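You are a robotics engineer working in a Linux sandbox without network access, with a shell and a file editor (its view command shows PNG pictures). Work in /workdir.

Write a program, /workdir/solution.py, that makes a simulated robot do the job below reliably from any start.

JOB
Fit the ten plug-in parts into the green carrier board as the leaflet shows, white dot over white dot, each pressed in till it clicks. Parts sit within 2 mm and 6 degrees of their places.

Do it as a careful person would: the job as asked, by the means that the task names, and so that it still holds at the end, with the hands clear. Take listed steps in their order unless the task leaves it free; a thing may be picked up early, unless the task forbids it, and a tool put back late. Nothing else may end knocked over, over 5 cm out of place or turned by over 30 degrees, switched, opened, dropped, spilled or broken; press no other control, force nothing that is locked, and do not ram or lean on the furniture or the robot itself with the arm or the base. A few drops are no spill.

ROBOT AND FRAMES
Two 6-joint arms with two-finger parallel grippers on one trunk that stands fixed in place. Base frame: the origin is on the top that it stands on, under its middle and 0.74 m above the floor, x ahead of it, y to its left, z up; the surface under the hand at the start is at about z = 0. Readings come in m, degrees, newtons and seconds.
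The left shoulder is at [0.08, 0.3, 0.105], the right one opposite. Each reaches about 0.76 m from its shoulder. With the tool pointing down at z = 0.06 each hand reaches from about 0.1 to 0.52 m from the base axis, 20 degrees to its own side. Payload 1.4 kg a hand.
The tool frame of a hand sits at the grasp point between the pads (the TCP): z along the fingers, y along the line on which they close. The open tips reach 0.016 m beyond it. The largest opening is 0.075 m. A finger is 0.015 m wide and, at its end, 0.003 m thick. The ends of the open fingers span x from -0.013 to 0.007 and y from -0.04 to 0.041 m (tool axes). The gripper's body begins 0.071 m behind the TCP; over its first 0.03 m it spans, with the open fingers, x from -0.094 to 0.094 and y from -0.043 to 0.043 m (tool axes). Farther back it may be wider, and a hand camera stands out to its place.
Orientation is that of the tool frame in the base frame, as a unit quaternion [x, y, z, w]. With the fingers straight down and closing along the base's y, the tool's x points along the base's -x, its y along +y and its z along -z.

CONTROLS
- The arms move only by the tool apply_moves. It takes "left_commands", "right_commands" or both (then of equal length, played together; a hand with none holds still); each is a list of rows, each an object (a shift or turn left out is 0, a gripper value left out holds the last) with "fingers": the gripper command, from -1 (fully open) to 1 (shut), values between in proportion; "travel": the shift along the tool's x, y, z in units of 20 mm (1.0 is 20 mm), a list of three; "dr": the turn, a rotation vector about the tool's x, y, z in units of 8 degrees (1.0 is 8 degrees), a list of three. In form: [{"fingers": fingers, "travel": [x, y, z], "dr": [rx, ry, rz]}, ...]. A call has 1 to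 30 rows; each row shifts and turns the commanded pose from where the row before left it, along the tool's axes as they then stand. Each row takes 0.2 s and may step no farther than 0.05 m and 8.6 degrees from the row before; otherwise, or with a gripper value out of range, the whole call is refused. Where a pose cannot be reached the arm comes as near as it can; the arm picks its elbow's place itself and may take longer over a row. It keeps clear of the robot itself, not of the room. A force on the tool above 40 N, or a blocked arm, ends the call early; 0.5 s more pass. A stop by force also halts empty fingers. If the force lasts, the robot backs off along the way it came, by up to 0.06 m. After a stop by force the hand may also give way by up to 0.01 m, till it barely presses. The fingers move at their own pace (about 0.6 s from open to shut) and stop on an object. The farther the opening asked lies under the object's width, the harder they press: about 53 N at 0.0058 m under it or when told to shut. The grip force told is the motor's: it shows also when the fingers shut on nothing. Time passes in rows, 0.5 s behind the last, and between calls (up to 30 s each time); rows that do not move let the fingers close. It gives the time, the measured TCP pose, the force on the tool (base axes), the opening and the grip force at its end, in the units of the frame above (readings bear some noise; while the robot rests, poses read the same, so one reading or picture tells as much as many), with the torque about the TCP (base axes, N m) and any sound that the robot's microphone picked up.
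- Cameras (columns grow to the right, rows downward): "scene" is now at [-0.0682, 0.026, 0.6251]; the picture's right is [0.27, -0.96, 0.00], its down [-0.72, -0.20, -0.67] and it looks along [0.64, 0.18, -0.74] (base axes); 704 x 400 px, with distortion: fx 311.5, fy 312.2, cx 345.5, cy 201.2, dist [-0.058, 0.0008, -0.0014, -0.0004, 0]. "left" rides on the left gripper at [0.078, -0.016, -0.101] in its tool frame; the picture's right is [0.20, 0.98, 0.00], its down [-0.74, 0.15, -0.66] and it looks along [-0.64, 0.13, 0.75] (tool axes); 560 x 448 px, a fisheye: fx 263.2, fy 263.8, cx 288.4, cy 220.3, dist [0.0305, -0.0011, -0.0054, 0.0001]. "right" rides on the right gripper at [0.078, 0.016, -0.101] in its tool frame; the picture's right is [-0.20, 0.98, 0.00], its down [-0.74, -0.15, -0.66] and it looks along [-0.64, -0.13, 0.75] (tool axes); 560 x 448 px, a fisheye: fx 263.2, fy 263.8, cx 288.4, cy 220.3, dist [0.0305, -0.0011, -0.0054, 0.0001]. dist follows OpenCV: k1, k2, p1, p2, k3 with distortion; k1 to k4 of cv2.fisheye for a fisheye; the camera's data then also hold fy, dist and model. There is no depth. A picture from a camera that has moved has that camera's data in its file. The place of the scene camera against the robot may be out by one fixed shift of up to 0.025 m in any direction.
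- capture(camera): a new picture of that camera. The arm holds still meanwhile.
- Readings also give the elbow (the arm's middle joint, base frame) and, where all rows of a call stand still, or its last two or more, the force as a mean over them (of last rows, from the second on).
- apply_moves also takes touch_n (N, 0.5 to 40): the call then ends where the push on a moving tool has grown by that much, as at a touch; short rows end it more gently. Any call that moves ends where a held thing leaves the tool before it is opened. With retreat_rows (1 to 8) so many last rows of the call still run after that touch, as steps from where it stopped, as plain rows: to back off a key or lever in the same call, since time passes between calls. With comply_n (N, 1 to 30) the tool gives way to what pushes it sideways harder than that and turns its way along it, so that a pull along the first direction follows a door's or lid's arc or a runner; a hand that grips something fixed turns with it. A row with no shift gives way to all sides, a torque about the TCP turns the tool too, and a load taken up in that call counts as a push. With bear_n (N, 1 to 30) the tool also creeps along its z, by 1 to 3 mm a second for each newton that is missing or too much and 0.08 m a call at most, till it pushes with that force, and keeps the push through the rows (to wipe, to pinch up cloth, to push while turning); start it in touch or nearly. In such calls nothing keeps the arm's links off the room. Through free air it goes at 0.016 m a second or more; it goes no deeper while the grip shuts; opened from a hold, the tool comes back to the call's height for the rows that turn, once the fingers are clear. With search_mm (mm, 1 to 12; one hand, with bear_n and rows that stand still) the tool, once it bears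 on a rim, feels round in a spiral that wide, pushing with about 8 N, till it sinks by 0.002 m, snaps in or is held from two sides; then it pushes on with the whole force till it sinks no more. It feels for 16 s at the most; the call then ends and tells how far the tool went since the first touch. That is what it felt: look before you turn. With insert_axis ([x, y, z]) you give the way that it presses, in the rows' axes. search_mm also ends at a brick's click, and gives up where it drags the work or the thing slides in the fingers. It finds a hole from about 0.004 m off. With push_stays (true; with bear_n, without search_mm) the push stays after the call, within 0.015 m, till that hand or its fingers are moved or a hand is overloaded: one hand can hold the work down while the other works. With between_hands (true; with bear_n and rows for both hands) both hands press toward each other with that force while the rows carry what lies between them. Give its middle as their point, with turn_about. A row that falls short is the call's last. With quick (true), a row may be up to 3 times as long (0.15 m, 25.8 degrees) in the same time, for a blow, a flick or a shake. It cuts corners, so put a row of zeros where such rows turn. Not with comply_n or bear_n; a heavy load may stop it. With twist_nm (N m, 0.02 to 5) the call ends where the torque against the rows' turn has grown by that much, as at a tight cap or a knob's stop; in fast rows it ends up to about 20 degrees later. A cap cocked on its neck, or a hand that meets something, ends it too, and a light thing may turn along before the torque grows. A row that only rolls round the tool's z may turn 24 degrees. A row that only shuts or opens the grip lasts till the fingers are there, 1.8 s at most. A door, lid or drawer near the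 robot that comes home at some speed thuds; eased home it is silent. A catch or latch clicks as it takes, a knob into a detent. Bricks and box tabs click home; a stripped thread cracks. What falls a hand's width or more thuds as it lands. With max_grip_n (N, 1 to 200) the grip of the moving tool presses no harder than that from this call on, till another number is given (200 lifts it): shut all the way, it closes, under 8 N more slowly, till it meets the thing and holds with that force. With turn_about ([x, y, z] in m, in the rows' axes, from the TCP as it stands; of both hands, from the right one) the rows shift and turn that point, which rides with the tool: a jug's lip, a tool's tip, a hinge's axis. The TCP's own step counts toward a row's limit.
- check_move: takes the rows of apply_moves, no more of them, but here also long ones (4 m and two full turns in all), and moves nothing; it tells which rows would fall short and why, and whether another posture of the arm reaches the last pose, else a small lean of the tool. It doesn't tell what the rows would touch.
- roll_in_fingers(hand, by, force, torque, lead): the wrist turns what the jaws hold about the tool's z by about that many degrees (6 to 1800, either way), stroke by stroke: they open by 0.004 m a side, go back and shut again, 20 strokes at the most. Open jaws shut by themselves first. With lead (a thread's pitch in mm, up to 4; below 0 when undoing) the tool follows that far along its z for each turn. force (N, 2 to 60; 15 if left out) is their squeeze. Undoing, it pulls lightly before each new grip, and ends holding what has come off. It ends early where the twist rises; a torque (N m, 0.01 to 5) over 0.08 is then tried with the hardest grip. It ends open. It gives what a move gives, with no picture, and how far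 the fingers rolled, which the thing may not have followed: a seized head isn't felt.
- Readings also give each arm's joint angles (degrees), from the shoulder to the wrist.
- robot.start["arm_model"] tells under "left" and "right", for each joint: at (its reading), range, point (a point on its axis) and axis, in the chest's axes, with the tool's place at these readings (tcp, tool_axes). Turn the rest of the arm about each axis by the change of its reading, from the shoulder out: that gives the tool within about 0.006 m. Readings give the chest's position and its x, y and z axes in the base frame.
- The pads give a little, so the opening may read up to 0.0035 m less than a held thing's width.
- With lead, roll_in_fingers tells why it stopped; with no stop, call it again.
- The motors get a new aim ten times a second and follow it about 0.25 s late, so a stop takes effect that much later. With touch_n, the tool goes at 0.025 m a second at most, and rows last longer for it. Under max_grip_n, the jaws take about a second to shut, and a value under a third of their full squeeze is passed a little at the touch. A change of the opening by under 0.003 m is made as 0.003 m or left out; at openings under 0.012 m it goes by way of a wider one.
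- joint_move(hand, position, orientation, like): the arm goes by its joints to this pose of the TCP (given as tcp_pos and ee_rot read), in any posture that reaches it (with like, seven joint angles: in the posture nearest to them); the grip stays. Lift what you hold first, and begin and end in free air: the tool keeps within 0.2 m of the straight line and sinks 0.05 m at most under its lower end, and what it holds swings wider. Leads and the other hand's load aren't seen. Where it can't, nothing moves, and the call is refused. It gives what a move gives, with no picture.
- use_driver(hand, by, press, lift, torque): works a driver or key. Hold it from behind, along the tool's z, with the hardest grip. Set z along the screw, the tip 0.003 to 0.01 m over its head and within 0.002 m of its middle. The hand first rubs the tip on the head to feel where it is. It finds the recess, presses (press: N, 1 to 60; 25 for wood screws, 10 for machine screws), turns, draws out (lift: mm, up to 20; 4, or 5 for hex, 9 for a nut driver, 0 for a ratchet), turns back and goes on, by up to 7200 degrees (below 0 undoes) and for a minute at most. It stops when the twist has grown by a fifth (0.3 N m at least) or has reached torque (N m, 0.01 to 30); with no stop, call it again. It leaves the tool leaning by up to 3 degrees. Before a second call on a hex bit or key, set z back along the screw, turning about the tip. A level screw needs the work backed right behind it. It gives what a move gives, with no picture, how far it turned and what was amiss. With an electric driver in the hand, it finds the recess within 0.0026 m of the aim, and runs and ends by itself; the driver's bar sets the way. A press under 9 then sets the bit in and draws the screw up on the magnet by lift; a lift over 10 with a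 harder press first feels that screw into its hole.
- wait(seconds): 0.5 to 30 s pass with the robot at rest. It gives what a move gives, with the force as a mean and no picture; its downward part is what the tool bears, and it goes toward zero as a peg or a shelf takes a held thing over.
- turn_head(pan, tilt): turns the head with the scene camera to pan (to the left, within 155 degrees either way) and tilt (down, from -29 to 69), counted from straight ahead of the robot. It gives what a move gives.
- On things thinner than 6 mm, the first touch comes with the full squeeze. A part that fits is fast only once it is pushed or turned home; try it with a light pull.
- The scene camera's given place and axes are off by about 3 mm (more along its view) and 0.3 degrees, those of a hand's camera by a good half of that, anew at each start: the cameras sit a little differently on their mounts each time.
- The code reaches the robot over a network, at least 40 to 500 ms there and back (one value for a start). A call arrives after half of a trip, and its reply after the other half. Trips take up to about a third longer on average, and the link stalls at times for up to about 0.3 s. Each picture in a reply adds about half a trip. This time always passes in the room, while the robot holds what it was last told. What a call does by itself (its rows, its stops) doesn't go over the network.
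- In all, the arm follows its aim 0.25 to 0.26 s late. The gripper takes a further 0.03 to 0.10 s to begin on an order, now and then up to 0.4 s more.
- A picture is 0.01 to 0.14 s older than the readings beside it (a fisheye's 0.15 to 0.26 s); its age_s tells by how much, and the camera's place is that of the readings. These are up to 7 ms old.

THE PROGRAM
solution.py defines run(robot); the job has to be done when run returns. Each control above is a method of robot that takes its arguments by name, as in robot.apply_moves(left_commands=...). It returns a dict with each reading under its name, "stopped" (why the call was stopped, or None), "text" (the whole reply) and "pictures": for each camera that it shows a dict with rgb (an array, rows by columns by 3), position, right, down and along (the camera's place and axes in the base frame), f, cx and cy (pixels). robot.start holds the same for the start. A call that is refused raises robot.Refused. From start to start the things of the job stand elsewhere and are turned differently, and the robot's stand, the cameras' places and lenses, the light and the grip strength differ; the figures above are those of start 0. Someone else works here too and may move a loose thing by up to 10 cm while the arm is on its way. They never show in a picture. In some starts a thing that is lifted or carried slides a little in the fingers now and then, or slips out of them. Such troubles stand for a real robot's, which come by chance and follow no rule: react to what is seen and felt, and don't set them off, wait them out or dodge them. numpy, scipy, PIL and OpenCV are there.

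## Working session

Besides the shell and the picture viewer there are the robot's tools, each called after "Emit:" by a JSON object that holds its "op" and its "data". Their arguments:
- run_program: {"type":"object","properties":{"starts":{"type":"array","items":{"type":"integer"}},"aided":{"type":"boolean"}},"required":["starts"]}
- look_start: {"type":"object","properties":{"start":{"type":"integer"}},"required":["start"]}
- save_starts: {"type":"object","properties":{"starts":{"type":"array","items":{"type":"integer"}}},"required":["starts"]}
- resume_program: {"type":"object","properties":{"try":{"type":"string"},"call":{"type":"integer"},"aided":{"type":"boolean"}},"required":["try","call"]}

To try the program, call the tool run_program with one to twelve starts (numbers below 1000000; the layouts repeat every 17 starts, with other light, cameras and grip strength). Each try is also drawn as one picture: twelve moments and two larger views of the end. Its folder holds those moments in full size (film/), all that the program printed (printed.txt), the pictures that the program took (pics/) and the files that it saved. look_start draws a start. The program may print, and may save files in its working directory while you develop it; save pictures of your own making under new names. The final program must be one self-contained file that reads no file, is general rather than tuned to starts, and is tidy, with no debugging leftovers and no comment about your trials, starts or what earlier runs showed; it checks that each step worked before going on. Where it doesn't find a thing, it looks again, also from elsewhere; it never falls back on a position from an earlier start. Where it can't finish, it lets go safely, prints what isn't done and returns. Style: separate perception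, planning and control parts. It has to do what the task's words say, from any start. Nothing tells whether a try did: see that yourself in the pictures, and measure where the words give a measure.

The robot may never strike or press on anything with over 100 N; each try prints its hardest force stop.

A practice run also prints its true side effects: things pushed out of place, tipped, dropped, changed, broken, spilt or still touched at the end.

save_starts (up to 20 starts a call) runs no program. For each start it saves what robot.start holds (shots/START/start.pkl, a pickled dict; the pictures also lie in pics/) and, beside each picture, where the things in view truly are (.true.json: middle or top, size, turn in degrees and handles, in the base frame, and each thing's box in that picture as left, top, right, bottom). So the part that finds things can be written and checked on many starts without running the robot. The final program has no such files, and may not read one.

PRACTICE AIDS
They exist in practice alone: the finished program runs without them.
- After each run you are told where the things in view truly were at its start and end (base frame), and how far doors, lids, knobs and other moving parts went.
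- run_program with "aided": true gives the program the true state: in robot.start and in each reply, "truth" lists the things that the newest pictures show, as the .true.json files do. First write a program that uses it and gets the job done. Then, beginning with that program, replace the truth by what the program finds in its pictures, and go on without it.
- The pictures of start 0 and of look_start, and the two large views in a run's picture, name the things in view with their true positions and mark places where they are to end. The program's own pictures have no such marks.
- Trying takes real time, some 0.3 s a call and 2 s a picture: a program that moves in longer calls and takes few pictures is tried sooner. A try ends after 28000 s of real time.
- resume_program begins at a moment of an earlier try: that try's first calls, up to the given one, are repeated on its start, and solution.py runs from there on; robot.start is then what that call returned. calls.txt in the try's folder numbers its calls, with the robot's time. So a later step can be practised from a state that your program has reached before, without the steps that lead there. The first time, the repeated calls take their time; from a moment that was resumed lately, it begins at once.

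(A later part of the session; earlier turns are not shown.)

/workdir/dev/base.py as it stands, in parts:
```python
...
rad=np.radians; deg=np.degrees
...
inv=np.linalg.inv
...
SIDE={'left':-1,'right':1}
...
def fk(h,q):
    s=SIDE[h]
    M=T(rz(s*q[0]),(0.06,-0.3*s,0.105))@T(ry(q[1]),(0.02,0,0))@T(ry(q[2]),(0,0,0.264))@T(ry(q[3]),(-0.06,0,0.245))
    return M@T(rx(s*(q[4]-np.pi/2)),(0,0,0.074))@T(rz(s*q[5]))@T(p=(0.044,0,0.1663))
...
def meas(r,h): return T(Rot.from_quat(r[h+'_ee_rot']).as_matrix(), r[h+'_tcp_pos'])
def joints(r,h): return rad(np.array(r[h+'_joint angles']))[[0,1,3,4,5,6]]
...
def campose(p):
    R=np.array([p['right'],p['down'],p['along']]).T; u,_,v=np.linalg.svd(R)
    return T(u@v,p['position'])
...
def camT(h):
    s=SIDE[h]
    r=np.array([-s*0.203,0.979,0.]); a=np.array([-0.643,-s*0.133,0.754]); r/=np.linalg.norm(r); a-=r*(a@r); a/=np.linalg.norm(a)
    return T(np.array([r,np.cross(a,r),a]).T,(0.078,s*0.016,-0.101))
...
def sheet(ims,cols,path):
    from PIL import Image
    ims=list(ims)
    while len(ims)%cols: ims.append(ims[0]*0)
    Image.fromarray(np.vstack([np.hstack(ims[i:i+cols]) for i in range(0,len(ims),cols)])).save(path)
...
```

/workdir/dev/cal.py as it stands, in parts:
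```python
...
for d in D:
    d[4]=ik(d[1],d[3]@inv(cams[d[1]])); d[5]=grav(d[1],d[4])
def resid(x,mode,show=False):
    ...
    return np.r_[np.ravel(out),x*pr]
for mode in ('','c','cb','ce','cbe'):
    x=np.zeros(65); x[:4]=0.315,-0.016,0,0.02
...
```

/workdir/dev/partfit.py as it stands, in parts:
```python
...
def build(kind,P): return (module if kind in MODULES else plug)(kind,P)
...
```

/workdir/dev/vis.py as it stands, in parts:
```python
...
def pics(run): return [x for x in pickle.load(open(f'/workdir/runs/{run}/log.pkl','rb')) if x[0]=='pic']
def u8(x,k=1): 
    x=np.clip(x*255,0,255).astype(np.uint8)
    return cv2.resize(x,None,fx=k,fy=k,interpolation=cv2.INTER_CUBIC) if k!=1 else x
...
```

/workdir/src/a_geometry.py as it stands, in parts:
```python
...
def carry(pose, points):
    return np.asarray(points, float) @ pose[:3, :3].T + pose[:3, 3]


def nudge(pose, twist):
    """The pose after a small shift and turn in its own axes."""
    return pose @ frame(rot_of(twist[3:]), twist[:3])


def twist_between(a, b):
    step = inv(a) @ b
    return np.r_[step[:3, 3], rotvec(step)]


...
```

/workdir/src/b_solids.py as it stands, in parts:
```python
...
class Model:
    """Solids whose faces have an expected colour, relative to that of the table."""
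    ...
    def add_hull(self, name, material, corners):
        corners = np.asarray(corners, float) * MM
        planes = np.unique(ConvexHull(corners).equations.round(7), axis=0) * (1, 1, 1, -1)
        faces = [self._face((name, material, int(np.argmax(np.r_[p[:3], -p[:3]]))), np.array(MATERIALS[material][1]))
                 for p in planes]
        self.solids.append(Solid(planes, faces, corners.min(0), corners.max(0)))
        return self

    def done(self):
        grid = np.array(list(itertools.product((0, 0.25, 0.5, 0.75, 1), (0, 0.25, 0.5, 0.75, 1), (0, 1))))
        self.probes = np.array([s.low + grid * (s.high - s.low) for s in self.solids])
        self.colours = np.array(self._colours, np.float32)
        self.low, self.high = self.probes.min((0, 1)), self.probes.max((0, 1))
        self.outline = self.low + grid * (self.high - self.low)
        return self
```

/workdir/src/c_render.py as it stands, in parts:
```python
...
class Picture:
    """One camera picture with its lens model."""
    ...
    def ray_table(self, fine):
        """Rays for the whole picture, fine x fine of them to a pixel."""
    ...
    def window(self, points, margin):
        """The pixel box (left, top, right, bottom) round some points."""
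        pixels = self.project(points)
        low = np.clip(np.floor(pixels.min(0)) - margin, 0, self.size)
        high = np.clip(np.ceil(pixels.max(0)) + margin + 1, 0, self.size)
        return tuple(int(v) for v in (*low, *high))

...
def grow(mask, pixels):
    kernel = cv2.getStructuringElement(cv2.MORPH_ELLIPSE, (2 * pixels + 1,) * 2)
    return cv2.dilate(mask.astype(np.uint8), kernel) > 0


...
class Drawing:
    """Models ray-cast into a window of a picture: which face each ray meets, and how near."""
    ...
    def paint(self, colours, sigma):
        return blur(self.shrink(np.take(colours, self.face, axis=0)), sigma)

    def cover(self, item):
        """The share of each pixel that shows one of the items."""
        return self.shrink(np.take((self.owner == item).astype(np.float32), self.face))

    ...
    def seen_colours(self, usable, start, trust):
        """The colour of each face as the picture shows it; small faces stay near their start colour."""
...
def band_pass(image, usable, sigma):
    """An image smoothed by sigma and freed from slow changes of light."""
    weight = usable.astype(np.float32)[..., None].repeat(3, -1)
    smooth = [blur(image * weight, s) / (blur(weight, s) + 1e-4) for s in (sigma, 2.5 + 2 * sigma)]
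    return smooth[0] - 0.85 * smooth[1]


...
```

View /workdir/pics/f.png

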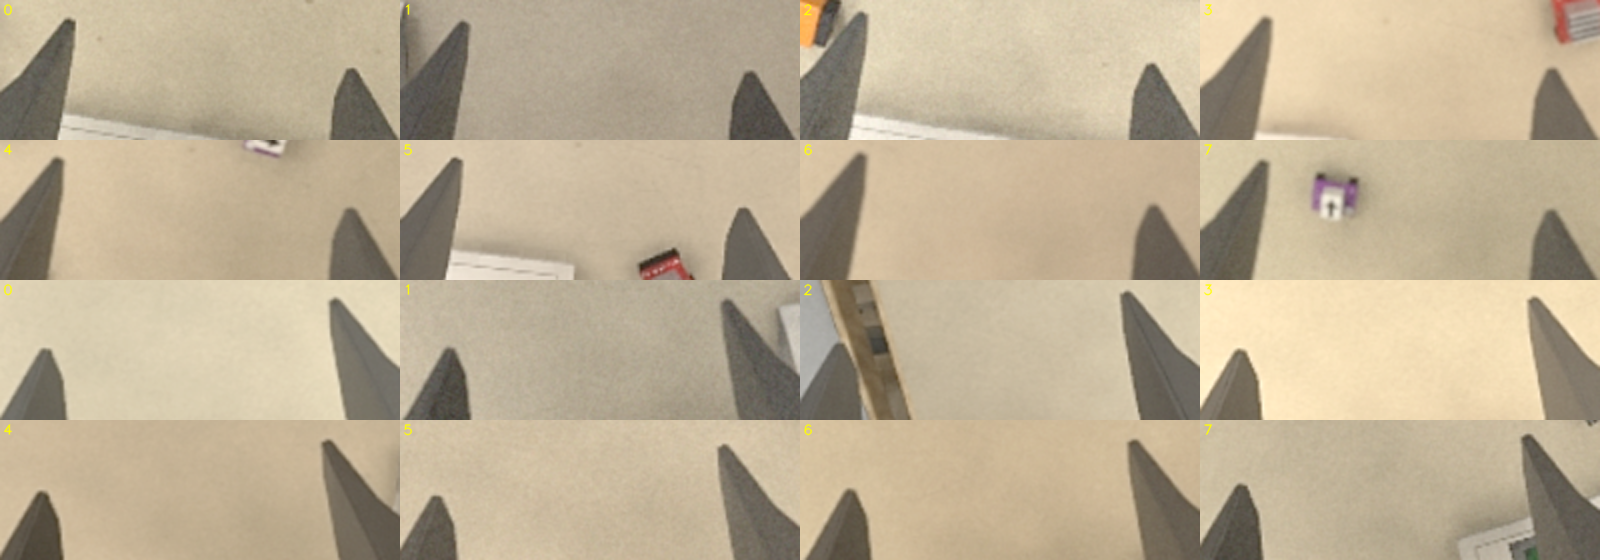

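```bash
cd /workdir/dev; cat >> vis.py <<'E'
def refine2(build,P,free,views,iters=3,step=0.25,sg=0.6,fine=3,prior=2.0,gain=(0.6,0.5,0.37)):
    """views: dicts pic,pose,usable,arg,others,prior(6x6 on twist from pose0); build(P,arg)"""
    P=dict(P); P00=dict(P)
    for v in views: v.setdefault('pose0',v['pose'])
    for it in range(iters):
        n=len(free); HH=np.zeros((n,n)); gg=np.zeros(n); store=[]; tot=[]; cache={}
        for v in views:
            pic,pose,usable,arg=v['pic'],v['pose'],v['usable'],v.get('arg'); others=v.get('others',[])
            if arg not in cache: cache[arg]=(build(P,arg),[(build({**P,k:P[k]+step},arg),build({**P,k:P[k]-step},arg)) for k in free])
            model,alts=cache[arg]
            win=v.get('win') or pic.window(carry(pose,model.outline),8); us=usable[win[1]:win[3],win[0]:win[2]]
            d=Drawing(pic,[(model,pose)]+others,win,fine); col=d.seen_colours(us,d.expected*np.float32(v.get('gain',gain)),1)
            keys=[None]+[(i,t) for i,(m,_) in enumerate([(model,0)]+others) for t in m.tags]; cd=dict(zip(keys,col))
            def bp(m,ps):
                dd=Drawing(pic,[(m,ps)]+others,win,fine)
                kk=[None]+[(i,t) for i,(mm,_) in enumerate([(m,0)]+others) for t in mm.tags]
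                return band_pass(dd.paint(np.array([cd.get(k,col[1]) for k in kk]),LENS_BLUR),us,sg)
            S=bp(model,pose); r=band_pass(pic.rgb[d.pixels],us,sg)-S; ok=~grow(~us,2)&grow(d.cover(0)>0,3)
            J=[(bp(a,pose)-bp(b,pose))[ok].ravel()/(2*step) for a,b in alts]
            sc=np.r_[[2e-4]*3,[2e-4/norm(model.high[:2])*1.5]*3]
            if v.get('fixed'): J+=[0*J[0]]*6
            else: J+=[(bp(model,nudge(pose,e))-bp(model,nudge(pose,-e)))[ok].ravel()/2 for e in np.diag(sc)]
            J=np.array(J); r=r[ok]; s2=(r**2).sum(1); w=np.repeat(1/(1+s2/0.004),3); r=r.ravel(); tot.append(np.sqrt(s2.mean()))
            H=((J*w)@J.T).astype(float)/0.0005/12; g=((J*w)@r).astype(float)/0.0005/12
            if 'prior' in v:
                H[n:,n:]+=v['prior']*sc*sc[:,None]; g[n:]-=sc*(v['prior']@twist_between(v['pose0'],pose))
            Hp=inv(H[n:,n:]+1e-3*np.eye(6)); HH+=H[:n,:n]-H[:n,n:]@Hp@H[n:,:n]; gg+=g[:n]-H[:n,n:]@Hp@g[n:]
            store.append((Hp,g[n:],H[n:,:n],sc))
        HH+=np.eye(n)/prior**2; gg-=np.array([P[k]-P00[k] for k in free])/prior**2
        dx=np.linalg.solve(HH,gg); sd=np.sqrt(np.diag(inv(HH)))
        dx=dx*min(1,2/abs(dx).max())
        for k,x in zip(free,dx): P[k]+=float(x)
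        for v,(Hp,g,Hx,sc) in zip(views,store): v['pose']=nudge(v['pose'],Hp@(g-Hx@dx)*sc)
        print('iter',it,'rms',round(float(np.mean(tot)),4),'max step',round(abs(dx).max(),2),flush=True)
    print(', '.join(f'{k}={P[k]:.2f}'+(f'(±{s:.1f})' if s>0.12 else '') for k,s in zip(free,sd)))
    return P
E
cat > fing.py <<'E'
from vis import *
import base
cv2.setNumThreads(1)
P=dict(zt=16,f0=3,b0=-5,t0=2.,z1=-4,f1=7,b1=-18,t1=5.5,i1=0,z2=-50,f2=13,b2=-55,t2=30,i2=3,fo0=0,fo1=0,fo2=0,u0=2.,u1=5.5,u2=30)
def fingers(P,w):
    m=Model()
    def ring(k,z,i): return [(P['f'+k],i,z),(P['f'+k]+P['fo'+k],P['t'+k],z),(P['b'+k],i,z),(P['b'+k],P['u'+k],z)]
    R=[ring('0',P['zt'],0),ring('1',P['z1'],P['i1']),ring('2',P['z2'],P['i2'])]
    for s in (-1,1):
        for k in (0,1):
            c=np.array(R[k]+R[k+1],float); c[:,1]=s*(c[:,1]+w/2); m.add_hull(s,'finger',c)
    return m.done()
def upper(pic,C,z=-0.034):
    """pixels whose rays cross the plane x=12mm beyond z"""
    r=pic.ray_table(1)@C[:3,:3].T; t=(0.012-C[0,3])/np.minimum(r[...,0],-1e-3)
    return pic.valid&(C[2,3]+t*r[...,2]>z)
def get():
    V=[]
    L=pics('006_start4')
    src=[(x[1],x[2],x[3]) for x in L[32:42]]
    for st in (1,3,4,5,6,9,10,12,13,15):
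        s=pickle.load(open(f'../shots/{st}/start.pkl','rb'))
        src+=[(h,s['pictures'][h],s) for h in SIDE]
    for h,p,r in src:
        pic=Picture(p); C=base.camT(h); w=round(r[h+'_width']*1000); w=w if w>5 else 0
        V.append(dict(pic=pic,pose=inv(C),usable=upper(pic,C),arg=w,h=h,prior=np.diag([1/0.0015**2]*3+[1/rad(0.3)**2]*3),win=(110,150,470,330)))
    return V
if __name__=='__main__':
    import os
    if os.path.exists('P_f.pkl'): P=pickle.load(open('P_f.pkl','rb'))
    V=get()[:int(sys.argv[1])]
    free=[k for k in P if k not in('z2','u0','u1','u2')]
    for sg in eval(sys.argv[2]):
        P=refine2(fingers,P,free,V,3,step=0.5,sg=sg,fine=2,prior=5)
        pickle.dump(P,open('P_f.pkl','wb'))
    for v in V: print(v['h'],v['arg'],(inv(v['pose'])[:3,3]*1000).round(2),(twist_between(v['pose0'],v['pose'])*np.r_[[1000]*3,[57.3]*3]).round(2))
    ims=[]
    for v in V[:10:2]:
        d=Drawing(v['pic'],[(fingers(P,v['arg']),v['pose'])],v['win'],3); us=v['usable'][d.pixels]
        S=d.paint(d.seen_colours(us,d.expected*0.5,1),1); I=v['pic'].rgb[d.pixels]
        ims+=[u8(I*1.3,1.5),u8(S*1.3,1.5),u8((0.5+2*(I-S))*us[...,None],1.5)]
    sheet(ims,3,'../pics/f.png')
E
time python fing.py 10 "[4,3,2,1.5]"
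```

```text
iter 0 rms 0.0858 max step 2.0
iter 1 rms 0.0757 max step 2.0
iter 2 rms 0.0678 max step 2.0
zt=15.49(±0.4), f0=3.56(±0.5), b0=-4.91(±0.4), t0=1.78(±0.2), z1=-7.91(±0.6), f1=8.25(±0.4), b1=-24.00(±0.8), t1=6.57(±0.2), i1=0.51, f2=14.68(±0.7), b2=-55.00(±5.0), t2=30.30(±0.8), i2=2.44(±0.2), fo0=1.55(±0.2), fo1=-0.64(±0.3), fo2=-3.38(±0.9)
iter 0 rms 0.0656 max step 2.0
iter 1 rms 0.0547 max step 2.0
iter 2 rms 0.0427 max step 2.0
zt=15.76(±0.3), f0=4.74(±0.3), b0=-4.43(±0.3), t0=1.89, z1=-11.55(±0.4), f1=10.32(±0.3), b1=-29.89(±0.7), t1=7.03, i1=0.61, f2=17.15(±0.5), b2=-55.00(±5.0), t2=27.69(±0.7), i2=2.19(±0.2), fo0=2.02, fo1=-2.22(±0.2), fo2=-7.33(±0.8)
iter 0 rms 0.0395 max step 2.0
iter 1 rms 0.0289 max step 2.0
iter 2 rms 0.0221 max step 1.64
zt=16.14(±0.2), f0=6.46(±0.2), b0=-3.62(±0.3), t0=1.88, z1=-11.96(±0.3), f1=12.55(±0.2), b1=-31.38(±0.6), t1=6.95, i1=0.45, f2=20.10(±0.3), b2=-55.00(±5.0), t2=22.77(±0.4), i2=2.77(±0.2), fo0=1.87, fo1=-3.85(±0.1), fo2=-11.26(±0.5)
iter 0 rms 0.0241 max step 0.46
iter 1 rms 0.0225 max step 0.62
iter 2 rms 0.022 max step 0.36
zt=15.69(±0.2), f0=6.30(±0.1), b0=-3.68(±0.2), t0=1.84, z1=-12.47(±0.2), f1=13.27(±0.2), b1=-31.05(±0.5), t1=6.87, i1=0.39, f2=20.86(±0.3), b2=-55.00(±5.0), t2=21.89(±0.3), i2=2.71(±0.1), fo0=2.00, fo1=-4.71(±0.1), fo2=-11.72(±0.4)
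left 75 [ 78.46 -15.37 -97.72] [-0.06 -0.83 -2.93  0.13  0.23 -0.02]
right 75 [  78.63   17.97 -100.65] [-1.45 -1.47 -0.91 -0.19 -0.45 -0.12]
left 56 [ 78.16 -15.29 -97.72] [ 0.14 -0.88 -3.01  0.11  0.18 -0.01]
right 56 [ 79.69  16.53 -99.95] [-1.66 -1.18 -1.14  0.41  0.02 -0.05]
left 38 [ 77.71 -14.86 -97.61] [ 0.48 -0.93 -3.27  0.03  0.08 -0.19]
right 38 [ 79.49  15.49 -99.74] [-1.38 -1.05 -1.43  0.72  0.02  0.22]
left 19 [ 76.32 -14.18 -96.98] [ 1.38 -1.16 -4.36 -0.14 -0.22 -0.31]
right 19 [ 77.56  15.67 -97.92] [ 0.04 -0.68 -3.56  0.58 -0.24  0.02]
left 0 [  81.83  -16.19 -102.12] [-3.64 -0.17  1.33  0.19  0.11  0.02]
right 0 [  81.96   17.04 -101.95] [-3.95 -1.52  0.89  0.38  0.03 -0.13]
real	0m57.150s
user	0m56.849s
sys	0m0.192s
```

View /workdir/pics/f.png

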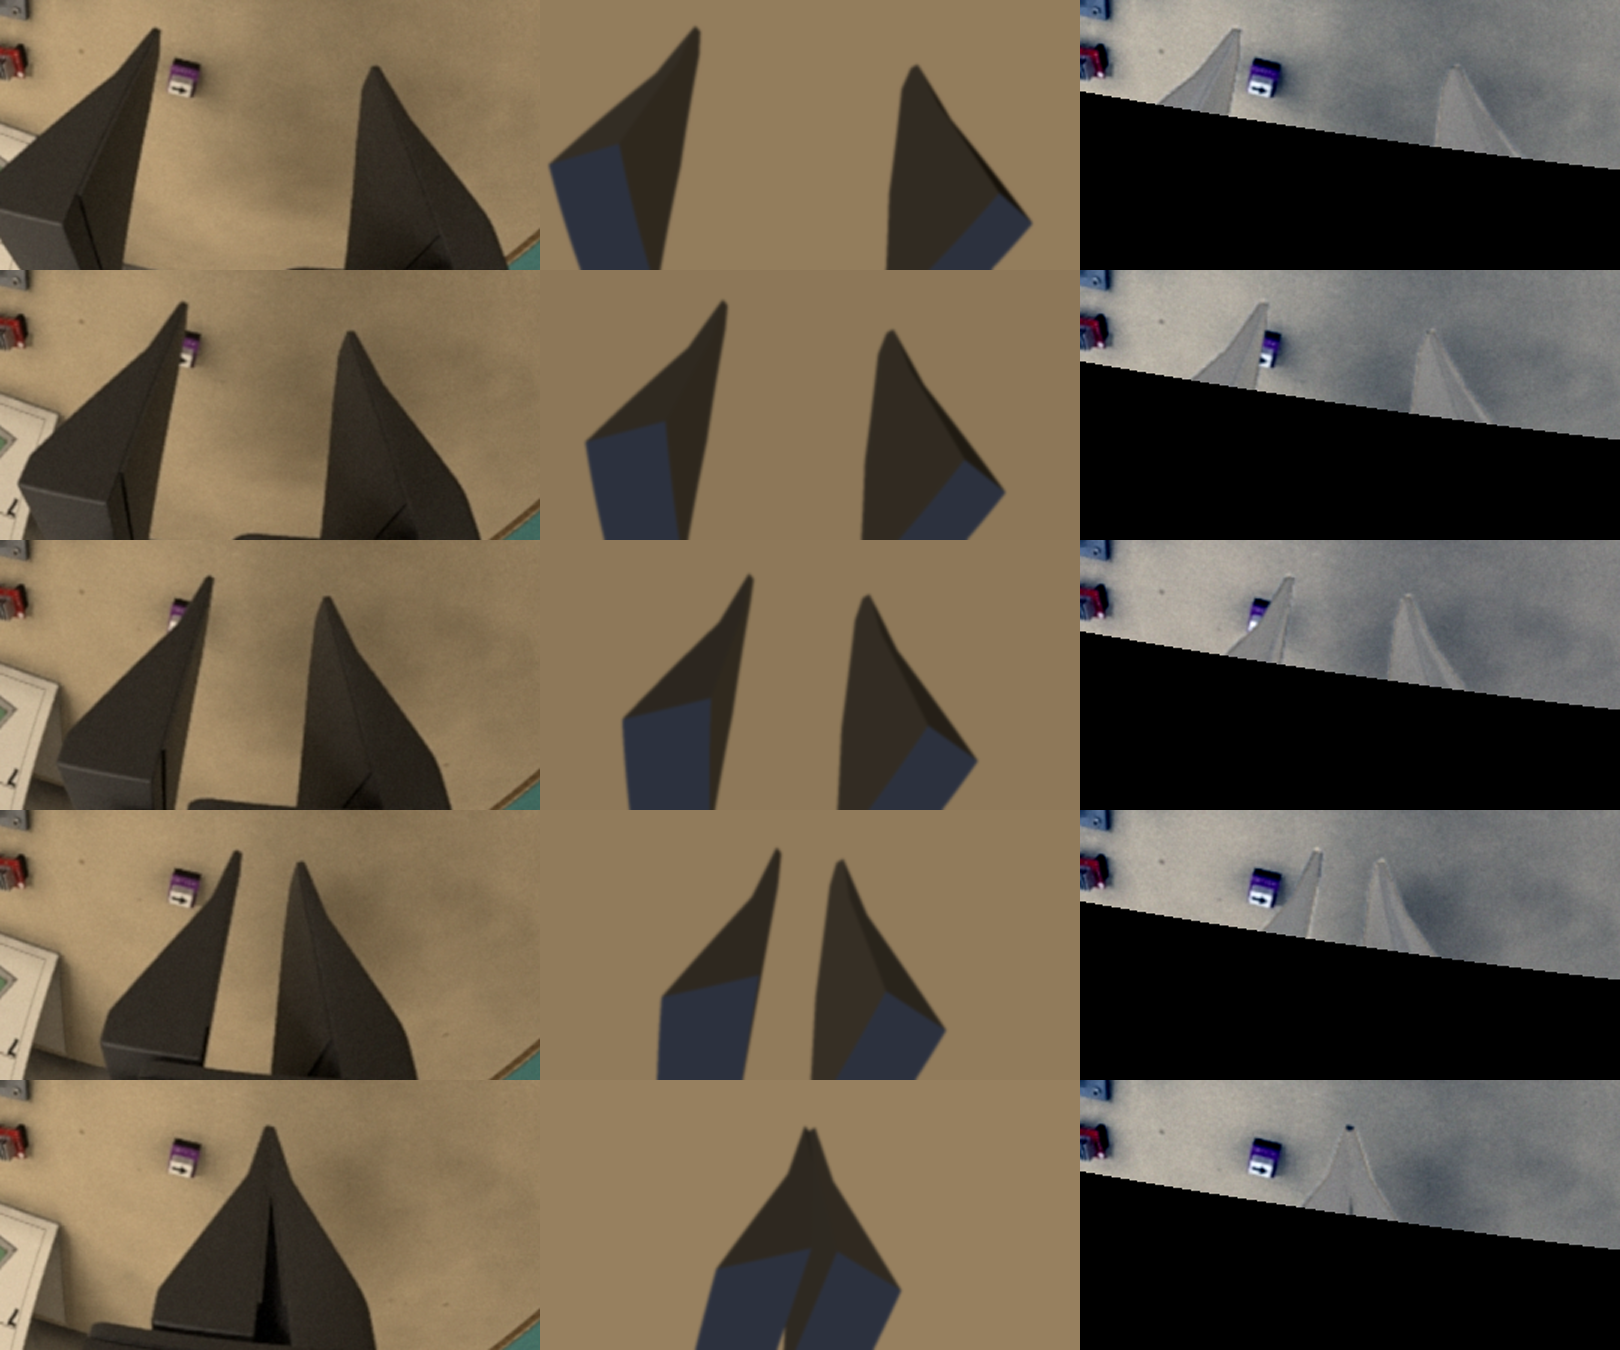

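```bash
cd /workdir/dev; python - <<'E'
import re
s=open('fing.py').read()
s=s.replace("ring('0',P['zt'],0)","ring('0',P['zt'],P['i0'])")
s=s.replace("P=pickle.load(open('P_f.pkl','rb'))","P={'i0':0.,**pickle.load(open('P_f.pkl','rb'))}")
s=s.replace("L[32:42]","L[32:40]").replace("w=round(r[h+'_width']*1000); w=w if w>5 else 0","w=round(r[h+'_width']*1000,1); w=75 if w>74 else w")
s=s.replace("""        pickle.dump(P,open('P_f.pkl','wb'))
""","""        pickle.dump(P,open('P_f.pkl','wb'))
        for k in (0,1):
            G=V[k:8:2]; m=nudge(G[0]['pose'],np.mean([twist_between(G[0]['pose'],v['pose']) for v in G[:3]],0))
            for v in G: v['pose0']=m; v['prior']=np.diag([1/0.0002**2]*3+[1/rad(0.05)**2]*3)
""")
s=s.replace("V[:10:2]","V[:8:3]")
open('fing.py','w').write(s)
E
time python fing.py 28 "[2,1.5,1,1]"
```

```text
iter 0 rms 0.0643 max step 2.0
iter 1 rms 0.0417 max step 1.26
iter 2 rms 0.0298 max step 1.26
i0=0.02, zt=14.90(±0.2), f0=5.30(±0.1), b0=-4.37(±0.2), t0=1.93, z1=-13.74(±0.2), f1=12.87, b1=-34.33(±0.3), t1=7.24, i1=0.99, f2=20.64(±0.2), b2=-55.00(±5.0), t2=23.43(±0.3), i2=4.11(±0.2), fo0=2.31, fo1=-5.27, fo2=-14.10(±0.3)
iter 0 rms 0.0281 max step 1.01
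iter 1 rms 0.0258 max step 0.71
iter 2 rms 0.0245 max step 1.46
i0=0.15, zt=15.79, f0=4.70, b0=-4.64, t0=2.06, z1=-12.99(±0.1), f1=12.56, b1=-32.90(±0.2), t1=7.37, i1=0.68, f2=20.44(±0.2), b2=-56.46(±3.8), t2=24.06(±0.2), i2=4.79(±0.2), fo0=2.37, fo1=-5.46, fo2=-14.73(±0.3)
iter 0 rms 0.0275 max step 0.32
iter 1 rms 0.0273 max step 0.28
iter 2 rms 0.0271 max step 0.27
i0=0.19, zt=15.97, f0=4.49, b0=-4.89, t0=2.09, z1=-12.53, f1=12.35, b1=-32.12(±0.2), t1=7.46, i1=0.59, f2=20.03(±0.2), b2=-56.46(±5.0), t2=23.78(±0.2), i2=5.06(±0.2), fo0=2.38, fo1=-5.59, fo2=-14.12(±0.3)
iter 0 rms 0.0269 max step 0.37
iter 1 rms 0.0267 max step 0.47
iter 2 rms 0.0267 max step 0.65
i0=0.20, zt=15.99, f0=4.48, b0=-4.96, t0=2.10, z1=-12.44, f1=12.32, b1=-31.77(±0.2), t1=7.46, i1=0.55, f2=20.54(±0.2), b2=-56.46(±5.0), t2=23.73(±0.2), i2=4.63(±0.2), fo0=2.35, fo1=-5.58, fo2=-14.67(±0.3)
left 75 [ 77.3  -15.31 -98.5 ] [-0.03 -0.   -0.14 -0.03  0.02  0.01]
right 75 [  79.06   16.05 -100.84] [-0.15  0.04 -0.06  0.08  0.04 -0.02]
left 56.0 [ 77.23 -15.37 -98.69] [-0.01 -0.    0.02  0.01 -0.01  0.01]
right 56.0 [  78.73   16.36 -101.  ] [ 0.08 -0.05  0.05 -0.07 -0.03  0.01]
left 38.0 [ 77.2  -15.37 -98.77] [ 0.04  0.    0.12  0.02 -0.   -0.01]
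right 38.0 [  78.77   16.2  -100.95] [ 0.07  0.    0.01 -0.01 -0.01  0.01]
left 19.1 [ 77.01 -15.28 -98.66] [ 0.24 -0.08  0.01  0.02  0.   -0.01]
right 19.1 [  78.75   16.21 -101.01] [ 0.09  0.06  0.08 -0.04 -0.01  0.01]
left 75 [  78.91  -15.1  -101.13] [-1.22  0.25 -0.3  -0.47 -0.21 -0.24]
right 75 [  81.62   15.61 -104.78] [-3.12 -0.75  3.99  0.43  0.23  0.25]
left 75 [  78.8   -15.83 -101.32] [-0.53  0.74  0.39 -0.44  0.14 -0.1 ]
right 75 [ 77.23  14.73 -97.68] [ 1.49 -0.12 -2.98  0.58  0.38  0.3 ]
left 75 [ 77.25 -14.96 -98.7 ] [ 0.88 -0.76 -2.23 -0.02  0.05 -0.17]
right 75 [  79.34   15.76 -100.84] [-1.03 -1.26 -0.16  0.72  0.15  0.16]
left 75 [  78.65  -13.84 -101.25] [-0.75 -1.66  0.1  -0.12 -0.09 -0.21]
right 75 [  76.79   11.   -102.38] [-0.68 -1.63 -1.01  2.81 -1.24  1.22]
left 75 [ 76.41 -15.02 -98.8 ] [ 1.98 -0.27 -2.01 -0.32  0.21 -0.12]
right 75 [  80.44   14.45 -102.01] [-1.88  0.53  1.3   0.39  0.28  0.23]
left 75 [ 77.9  -15.29 -98.44] [ 0.3  -0.57 -2.42 -0.05  0.11 -0.04]
right 75 [  80.82   15.97 -102.5 ] [-2.14 -0.83  1.89  0.27  0.33  0.27]
left 75 [  78.49  -16.4  -102.13] [-0.04  1.51  1.29 -0.47  0.22 -0.2 ]
right 75 [ 76.55  12.33 -99.09] [ 1.81  2.55 -1.77  0.43  0.17  0.28]
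left 75 [ 76.42 -14.3  -98.39] [ 1.49 -1.13 -2.77 -0.25 -0.07 -0.11]
right 75 [  77.74   15.38 -100.12] [ 0.99 -1.01 -0.58  0.76  0.38  0.22]
left 75 [  77.54  -13.93 -100.56] [ 0.93 -1.97 -0.09 -0.04  0.26 -0.03]
right 75 [  77.6    13.36 -100.11] [ 0.9   1.6  -0.65  0.43  0.25  0.22]
left 75 [  76.16  -10.91 -105.13] [-0.05  0.61  1.97 -2.43 -1.17 -0.96]
right 75 [  82.12   15.04 -104.08] [-3.67 -0.45  3.23  0.42  0.18  0.44]
real	2m13.848s
user	2m12.920s
sys	0m0.198s
```

```bash
cd /workdir/dev; sed -i 's/rad(0.3)\*\*2/rad(0.03)**2/; s/z=-0.034/z=-0.024/; s/for st in (1,3,4,5,6,9,10,12,13,15)/for st in (1,3,4,6,9,10,12,13)/' fing.py; (python fing.py 24 "[2,1.2,0.8]" > fing.log 2>&1 &) ; cat > t3.py <<'E'
from vis import *
import base
for run in ('005_start6','006_start4'):
  L=pics(run)
  for h in SIDE:
    E=np.array([twist_between(fk(h,joints(x[3],h)),meas(x[3],h)) for x in L if x[1]==h])*np.r_[[1000]*3,[57.3]*3]
    C=np.array([twist_between(fk(h,joints(x[3],h))@base.camT(h),campose(x[2])) for x in L if x[1]==h])*np.r_[[1000]*3,[57.3]*3]
    D=np.array([(inv(meas(x[3],h))@campose(x[2]))[:3,3] for x in L if x[1]==h])*1000
    print(run,h,len(E),E.mean(0),E.std(0),'\n   ',C.mean(0),C.std(0),D.mean(0),D.std(0))
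for st in range(17):
    s=pickle.load(open(f'../shots/{st}/start.pkl','rb')); th=json.load(open(f'../shots/{st}/pics/000_scene.true.json'))['things']
    print(st,' '.join(f"{t['name'].split()[-2][:3] if ' ' in t['name'] else 'LEAF'}({t['centre'][0]:.2f},{t['centre'][1]:.2f})" for t in th))
print(s['arm_model'])
E
python t3.py
```

```text
005_start6 left 51 [-0.034  0.003  0.007 -0.001 -0.007  0.007] [0.232 0.226 0.232 0.047 0.069 0.062] 
    [-0.366 -0.251  0.252  0.007  0.083 -0.073] [0.639 0.598 0.615 0.108 0.066 0.065] [  77.97   -16.373 -100.661] [0.7   0.553 0.451]
005_start6 right 50 [-0.042 -0.027  0.023  0.002 -0.007 -0.011] [0.19  0.2   0.224 0.064 0.047 0.068] 
    [-0.061  1.252 -0.51   0.062  0.081 -0.115] [0.433 0.411 0.513 0.105 0.072 0.096] [  77.442   15.854 -102.239] [0.58  0.46  0.322]
006_start4 left 22 [-0.077 -0.186 -0.058  0.015 -0.009  0.027] [0.258 0.198 0.217 0.058 0.044 0.057] 
    [-0.653 -0.129  0.521  0.048 -0.039 -0.012] [0.464 0.375 0.442 0.051 0.039 0.033] [  77.682  -16.467 -100.472] [0.36  0.396 0.397]
006_start4 right 23 [-0.074  0.095 -0.077 -0.003 -0.021 -0.01 ] [0.227 0.171 0.185 0.045 0.064 0.051] 
    [ 0.332  1.377 -0.248  0.061 -0.007  0.003] [0.44  0.61  0.428 0.098 0.035 0.075] [  77.11    16.071 -102.042] [0.528 0.428 0.57 ]
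0 dri(0.45,0.18) dri(0.31,0.43) dri(0.20,-0.06) reg(0.14,0.22) pro(0.30,0.01) sen(0.09,0.46) rad(0.19,0.23) pow(0.16,0.29) fus(0.36,0.34) rou(0.46,0.04) LEAF(0.60,0.22)
1 dri(0.33,0.17) dri(0.15,0.25) dri(0.28,-0.23) reg(0.08,-0.03) pro(0.34,-0.29) sen(0.38,-0.14) rad(0.41,-0.02) pow(0.36,-0.21) fus(0.40,0.04) rou(0.20,-0.19) LEAF(0.55,0.00)
2 dri(0.29,0.46) dri(0.16,0.23) dri(0.07,0.11) reg(0.46,0.44) pro(0.13,0.45) sen(0.10,0.57) rad(0.17,0.00) pow(0.46,0.21) fus(0.48,0.49) rou(0.41,0.10) LEAF(0.61,0.29)
3 dri(0.42,0.38) dri(0.12,0.13) dri(0.42,-0.09) reg(0.30,0.33) pro(0.12,-0.13) sen(0.16,0.21) rad(0.35,0.27) pow(0.17,0.05) rou(0.20,-0.06) LEAF(0.61,0.07)
4 dri(0.44,0.19) dri(0.18,0.24) dri(0.42,-0.14) reg(0.33,-0.09) pro(0.17,0.01) sen(0.42,0.32) rad(0.14,-0.18) pow(0.44,0.08) fus(0.36,0.24) rou(0.24,-0.11) LEAF(0.59,0.01)
5 dri(0.45,0.04) dri(0.51,0.35) dri(0.45,-0.18) reg(0.47,0.16) pro(0.13,-0.07) sen(0.16,0.10) rad(0.45,0.10) pow(0.27,-0.24) fus(0.14,0.06) rou(0.20,-0.11) LEAF(0.61,0.09)
6 dri(0.13,-0.17) dri(0.39,0.16) dri(0.20,-0.15) reg(0.12,0.21) pro(0.17,-0.01) sen(0.26,0.21) rad(0.48,-0.10) pow(0.24,-0.28) fus(0.14,0.12) rou(0.22,-0.22) LEAF(0.62,-0.01)
7 dri(0.28,0.17) dri(0.10,0.17) dri(0.38,-0.23) reg(0.16,-0.04) pro(0.44,-0.18) sen(0.47,0.27) rad(0.26,-0.29) pow(0.32,-0.28) fus(0.45,0.12) rou(0.27,-0.22) LEAF(0.60,-0.07)
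8 dri(0.30,0.55) dri(0.42,0.31) dri(0.31,0.09) reg(0.12,0.45) pro(0.35,0.02) sen(0.33,0.60) rad(0.19,0.22) pow(0.12,0.08) fus(0.45,0.25) rou(0.36,0.12) LEAF(0.61,0.32)
9 dri(0.22,-0.09) dri(0.36,0.27) dri(0.39,-0.09) reg(0.45,0.12) pro(0.17,0.07) sen(0.44,0.25) rad(0.20,-0.16) pow(0.28,-0.14) fus(0.45,0.20) rou(0.39,-0.15) LEAF(0.61,0.09)
10 dri(0.18,0.08) dri(0.30,0.17) dri(0.45,-0.18) reg(0.37,0.18) pro(0.30,-0.37) sen(0.44,-0.03) rad(0.30,-0.21) pow(0.38,-0.23) fus(0.08,0.14) rou(0.10,-0.03) LEAF(0.61,0.03)
11 dri(0.16,0.25) dri(0.36,-0.07) reg(0.11,0.19) pro(0.27,-0.13) sen(0.26,0.30) rad(0.14,-0.16) pow(0.37,0.27) fus(0.40,0.34) rou(0.35,-0.17) LEAF(0.53,0.06)
12 dri(0.17,-0.13) dri(0.46,-0.12) dri(0.17,-0.02) reg(0.45,0.24) pro(0.29,-0.36) sen(0.10,0.03) rad(0.19,0.08) pow(0.15,-0.23) fus(0.33,0.09) rou(0.30,-0.24) LEAF(0.60,-0.04)
13 dri(0.18,0.09) dri(0.34,0.40) dri(0.34,-0.08) reg(0.23,0.39) pro(0.46,0.09) sen(0.24,0.29) rad(0.45,-0.07) pow(0.31,0.27) fus(0.17,0.21) rou(0.38,-0.16) LEAF(0.61,0.14)
14 dri(0.48,0.14) dri(0.36,0.29) dri(0.24,-0.24) reg(0.47,0.21) pro(0.41,-0.13) sen(0.43,0.06) rad(0.30,-0.11) pow(0.17,0.02) fus(0.26,0.31) rou(0.39,-0.19) LEAF(0.62,0.06)
15 dri(0.37,0.15) dri(0.18,0.19) dri(0.42,-0.23) reg(0.34,0.32) pro(0.22,-0.14) sen(0.47,0.01) rad(0.17,0.01) pow(0.44,-0.11) fus(0.46,0.23) rou(0.19,-0.05) LEAF(0.61,-0.01)
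16 dri(0.44,0.31) dri(0.47,0.24) dri(0.24,-0.13) reg(0.32,0.41) pro(0.25,-0.24) sen(0.20,0.22) rad(0.45,-0.12) pow(0.16,0.03) fus(0.42,-0.00) rou(0.37,-0.07) LEAF(0.61,0.09)
{'left': {'at': [0.47, 24.9, 0.0, 77.86, 77.36, 89.25, 0.55], 'range': [[-148.0, 173.0], [-88.0, 118.0], [0.0, 0.0], [2.0, 175.0], [-88.0, 88.0], [2.0, 178.0], [-118.0, 118.0]], 'point': [[0.06, 0.3, -0.0409], [0.08, 0.2998, 0.0], [0.08, 0.2998, 0.0], [0.1911, 0.2989, 0.2395], [0.4433, 0.2968, 0.2439], [0.4827, 0.2965, 0.1698], [0.4431, 0.2964, 0.1346]], 'axis': [[0.0, 0.0, -1.0], [0.0082, 1.0, 0.0], [0.0, 0.0, 0.0], [0.0082, 1.0, 0.0], [0.0082, 1.0, 0.0], [1.0, -0.0082, -0.002], [0.0021, 0.013, 0.9999]], 'slides': [False, False, False, False, False, False, False], 'tcp': [0.3988, 0.2946, 0.0037], 'tool_axes': [[-1.0, -0.0014, 0.0022], [-0.0015, 0.9999, -0.013], [-0.0021, -0.013, -0.9999]]}, 'right': {'at': [0.46, 25.21, 0.0, 73.94, 80.87, 89.48, 0.74], 'range': [[-148.0, 173.0], [-88.0, 118.0], [0.0, 0.0], [2.0, 175.0], [-88.0, 88.0], [2.0, 178.0], [-118.0, 118.0]], 'point': [[0.06, -0.3, -0.0409], [0.08, -0.2998, 0.0], [0.08, -0.2998, 0.0], [0.1924, -0.2989, 0.2389], [0.4439, -0.2969, 0.2592], [0.4833, -0.2966, 0.1852], [0.4438, -0.2966, 0.1499]], 'axis': [[0.0, 0.0, 1.0], [-0.0081, 1.0, 0.0], [0.0, 0.0, 0.0], [-0.0081, 1.0, 0.0], [-0.0081, 1.0, 0.0], [-1.0, -0.0081, 0.0002], [-0.0003, 0.0091, -1.0]], 'slides': [False, False, False, False, False, False, False], 'tcp': [0.3998, -0.2952, 0.0189], 'tool_axes': [[-1.0, 0.0049, 0.0004], [0.0049, 0.9999, 0.0091], [-0.0003, 0.0091, -1.0]]}}
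```

```bash
cd /workdir/dev; sed -e "s/d\[4\]=ik(d\[1\],d\[3\]@inv(cams\[d\[1\]\]))/d[4]=fuse(d[1],res[d[0]][4])/" -e "s/for mode in ('','c','cb','ce','cbe')/for mode in ('','c','ce')/" cal.py > cal2.py; python - <<'E'
s=open('/workdir/dev/cal2.py').read()
s=s.replace("D=[]\n","""D=[]
def fuse(h,r):
    q0=joints(r,h); M=meas(r,h)
    f=lambda q: np.r_[(q-q0)/rad(0.04),twist_between(fk(h,q),M)/np.r_[[1e-4]*3,[rad(0.05)]*3]]
    return least_squares(f,q0).x
""",1)
open('/workdir/dev/cal2.py','w').write(s)
E
python cal2.py; sed "s/for mode in ('','c','cb','ce','cbe')/for mode in ('','c','ce')/" cal.py > cal3.py; python cal3.py
```

```text
 rms mm [0.709 0.592 0.643] deg [0.139 0.169 0.133] [310.04   -7.328   0.846  12.789   0.522]
c rms mm [0.656 0.594 0.549] deg [0.149 0.149 0.132] [309.063  -7.899   0.807  17.134   0.206]
[-0.629  0.406 -0.029  2.704  1.184  1.756] [ 0.     0.02   0.024 -0.049  0.128 -0.056] [ 0. -0. -0. -0. -0. -0.] [-0.263  0.922  1.394] [0.122 0.05  0.047]
[ 0.139 -0.816  1.179  0.151 -1.567 -3.142] [ 0.     0.078 -0.08   0.173 -0.139 -0.269] [-0. -0.  0. -0.  0.  0.] [-1.081 -1.952 -2.863] [-0.191  0.076  0.098]
ce rms mm [0.612 0.57  0.5  ] deg [0.142 0.147 0.136] [307.762  -7.395   0.819  23.23   -0.126]
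 rms mm [0.692 0.665 0.502] deg [0.136 0.148 0.125] [309.73   -6.89    1.036  14.089   0.466]
c rms mm [0.671 0.652 0.449] deg [0.138 0.134 0.124] [308.81   -7.62    0.975  17.635   0.208]
[-0.733  0.401 -0.086  2.934  1.215  1.815] [ 0.     0.015 -0.001 -0.003  0.102 -0.114] [-0.  0. -0.  0.  0.  0.] [-0.301  0.296  1.466] [0.138 0.047 0.047]
[ 0.26  -0.652  1.299 -0.062 -1.614 -3.185] [-0.     0.062 -0.089  0.191 -0.332 -0.352] [-0.  0.  0.  0. -0. -0.] [-1.235 -1.161 -3.447] [-0.111  0.042  0.069]
ce rms mm [0.631 0.6   0.362] deg [0.124 0.131 0.135] [307.326  -7.445   0.972  24.022  -0.149]
```

```bash
cd /workdir/dev; cat fing.log; cat pr1.log pr2.log | grep -v iter
```

```text
iter 0 rms 0.0617 max step 2.0
iter 1 rms 0.0394 max step 2.0
iter 2 rms 0.0289 max step 1.97
i0=0.34, zt=15.93(±0.2), f0=4.66(±0.1), b0=-4.62(±0.2), t0=2.23, z1=-11.76(±0.2), f1=11.97(±0.1), b1=-32.99(±0.6), t1=7.50, i1=0.93, f2=15.03(±0.8), b2=-56.46(±5.0), t2=26.69(±0.9), i2=8.36(±0.8), fo0=2.24, fo1=-5.44, fo2=-13.20(±1.1)
iter 0 rms 0.0296 max step 1.14
iter 1 rms 0.0269 max step 1.15
iter 2 rms 0.0262 max step 1.83
i0=0.19, zt=15.60, f0=4.93, b0=-4.45(±0.1), t0=2.14, z1=-11.35(±0.2), f1=12.30, b1=-32.02(±0.4), t1=7.56, i1=0.72, f2=11.27(±0.9), b2=-56.46(±5.0), t2=27.63(±0.6), i2=12.07(±1.0), fo0=2.16, fo1=-5.90, fo2=-11.73(±1.0)
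iter 0 rms 0.0296 max step 1.72
iter 1 rms 0.0292 max step 2.0
iter 2 rms 0.0286 max step 2.0
i0=0.17, zt=15.58, f0=5.00, b0=-4.49, t0=2.15, z1=-11.23(±0.1), f1=12.46, b1=-31.80(±0.3), t1=7.65, i1=0.70, f2=6.45(±0.8), b2=-56.46(±5.0), t2=28.69(±0.4), i2=17.79(±0.8), fo0=2.09, fo1=-6.20, fo2=-8.67(±0.9)
left 75 [ 77.24 -15.4  -99.07] [ 0.06  0.02 -0.07 -0.   -0.   -0.02]
right 75 [  79.08   17.25 -100.81] [-0.06 -0.01  0.02  0.03  0.   -0.01]
left 56.0 [ 77.36 -15.42 -99.09] [-0.05  0.   -0.04 -0.    0.01  0.01]
right 56.0 [  78.98   17.34 -100.77] [ 0.03 -0.01 -0.01 -0.04 -0.01  0.01]
left 38.0 [ 77.31 -15.41 -99.24] [-0.01 -0.02  0.1   0.   -0.    0.01]
right 38.0 [  79.     17.24 -100.77] [ 0.03  0.02 -0.    0.    0.01  0.  ]
left 19.1 [ 77.33 -15.38 -99.24] [-0.02 -0.02  0.1  -0.02  0.01  0.02]
right 19.1 [  78.92   17.25 -100.55] [ 0.12  0.09 -0.21 -0.04  0.01 -0.  ]
left 75 [  79.36  -16.42 -100.8 ] [-1.36  0.43 -0.2  -0.   -0.   -0.  ]
right 75 [  81.28   16.85 -105.32] [-3.29 -0.88  4.31  0.02 -0.   -0.01]
left 75 [  78.63  -16.83 -101.49] [-0.63  0.84  0.49 -0.02  0.    0.01]
right 75 [ 76.63  16.24 -98.17] [ 1.37 -0.28 -2.83  0.04  0.01 -0.02]
left 75 [ 77.24 -15.34 -99.04] [ 0.76 -0.68 -1.96  0.03 -0.   -0.02]
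right 75 [  79.11   17.35 -100.8 ] [-1.12 -1.39 -0.2   0.04  0.   -0.02]
left 75 [ 76.11 -15.87 -99.25] [ 1.89 -0.14 -1.75  0.01 -0.01 -0.  ]
right 75 [  80.06   15.57 -102.48] [-2.05  0.42  1.48  0.01  0.01 -0.  ]
left 75 [ 77.84 -15.49 -98.78] [ 0.17 -0.53 -2.21  0.01  0.   -0.01]
right 75 [  80.31   16.94 -103.03] [-2.3  -0.93  2.03 -0.01  0.    0.01]
left 75 [  78.12  -17.65 -102.51] [-0.13  1.66  1.5  -0.01 -0.01  0.01]
right 75 [  76.86   13.96 -100.08] [ 1.14  2.06 -0.91 -0.03 -0.    0.03]
left 75 [ 76.63 -14.97 -98.47] [ 1.37 -1.04 -2.53  0.   -0.   -0.  ]
right 75 [  77.08   17.1  -100.48] [ 0.91 -1.16 -0.53  0.05  0.   -0.03]
left 75 [  77.22  -14.09 -101.2 ] [ 0.78 -1.93  0.2   0.02 -0.   -0.01]
right 75 [  77.21   14.52 -100.55] [ 0.78  1.46 -0.46  0.02 -0.   -0.01]
===== driver
15
W=24.44, hh=7.84, pt=1.06, hx=11.48, hw=5.07, l1=23.40, l2=17.65, o2=2.88, dx=10.96, dy=-9.13, dr=2.49, Ax=0.05, Ay=0.38, Aa=15.19, Ab=15.10, Ah=1.86, ft=1.56, fh=11.41
15
W=24.38, hh=8.02, pt=0.80, hx=11.43, hw=5.28, l1=23.46, l2=17.68, o2=2.89, dx=10.95, dy=-9.14, dr=2.48, Ax=0.09, Ay=0.00, Aa=15.22, Ab=14.98, Ah=1.41, ft=1.56, fh=11.26
===== sensor
15
W=18.96, hh=8.15, pt=0.93, hx=8.45, hw=4.93, l1=17.66, l2=11.91, o2=2.93, dx=7.93, dy=-5.98, dr=2.53, Ax=-0.06, Ay=0.09, Aa=9.55, Ab=13.59, Ah=8.49
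15
W=19.05, hh=8.42, pt=0.66, hx=8.38, hw=5.11, l1=17.59, l2=11.88, o2=2.95, dx=7.94, dy=-5.96, dr=2.50, Ax=-0.03, Ay=-0.13, Aa=9.45, Ab=13.53, Ah=8.26
===== relay
5
a=19.83, b=14.01, hh=6.30, W=17.82, H=24.56
5
a=19.84, b=14.24, hh=5.93, W=17.63, H=24.23
===== buzzer
6
H=16.35, r2=1.43
6
H=15.96, r2=1.37
===== processor
16
W=25.97, hh=7.68, pt=0.49, hx=25.31, hw=5.32, l1=24.87, l2=19.41, o2=2.76, dx=24.90, dy=-9.97, dr=2.50, Ax=-2.40, Ay=0.26, Aa=22.46, Ab=17.84, Ah=3.32, Bx=16.60, By=-8.92, Ba=8.01, Bb=6.59, Bh=3.89, Cx=16.30, Cy=4.43, Ca=7.34(±0.1), Cb=6.41, Ch=1.16
16
W=25.90, hh=7.71, pt=0.40, hx=25.17, hw=5.59, l1=24.92, l2=19.43, o2=2.96, dx=24.95, dy=-9.77, dr=2.52, Ax=-2.50, Ay=0.24, Aa=21.86, Ab=17.54, Ah=4.04, Bx=15.95, By=-9.16, Ba=8.12, Bb=6.31, Bh=3.30, Cx=15.10, Cy=4.26, Ca=8.49(±0.1), Cb=5.90, Ch=1.33
===== regulator
11
W=22.06, hh=7.30, pt=1.38, hx=14.49, hw=4.83, l1=20.80, l2=15.62, o2=3.11, dx=14.09, dy=-7.75, dr=2.36, Ax=-4.75, Ay=0.74, Aa=11.14, Ab=11.25, Ah=7.58, Bx=6.03, By=4.88, Br=3.77, Bh=10.45, Cx=5.87, Cy=-4.59, Cr=3.55, Ch=10.72
11
W=22.04, hh=7.57, pt=1.15, hx=14.43, hw=4.85, l1=20.38, l2=15.63, o2=3.11, dx=14.05, dy=-7.65, dr=2.34, Ax=-4.64, Ay=0.40, Aa=11.22, Ab=11.43, Ah=7.72, Bx=5.99, By=4.96, Br=3.83, Bh=10.08, Cx=5.78, Cy=-4.57, Cr=3.57, Ch=10.44
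===== fuse
6
a=20.02, b=8.51, hh=6.85, W=9.84, H=19.74
6
a=20.19, b=8.48, hh=6.75, W=9.69, H=19.55
===== radio
1
W=20.28(±0.1), hh=7.96(±0.9), pt=3.96(±0.8), hx=15.59(±1.0), hw=4.73(±1.5), l1=19.60(±1.5), l2=13.63(±1.0), o2=2.72(±0.6), dx=16.35(±0.2), dy=-7.02(±0.2), dr=2.55, Ax=-3.85(±0.1), Ay=0.46, Aa=13.87, Ab=14.82, Ah=0.74(±0.5), Bx=9.75(±0.2), By=1.83(±0.2), Br=2.50, Bh=10.04(±0.9)
1
W=19.71(±0.1), hh=7.67(±0.8), pt=5.31(±0.6), hx=14.57(±0.9), hw=5.24(±1.4), l1=20.07(±0.7), l2=13.46(±0.9), o2=2.81(±0.5), dx=16.26(±0.1), dy=-6.89(±0.1), dr=2.56, Ax=-3.90(±0.1), Ay=0.75, Aa=13.79, Ab=14.86, Ah=0.42, Bx=9.84(±0.2), By=1.76(±0.2), Br=2.33, Bh=7.61(±0.9)
```

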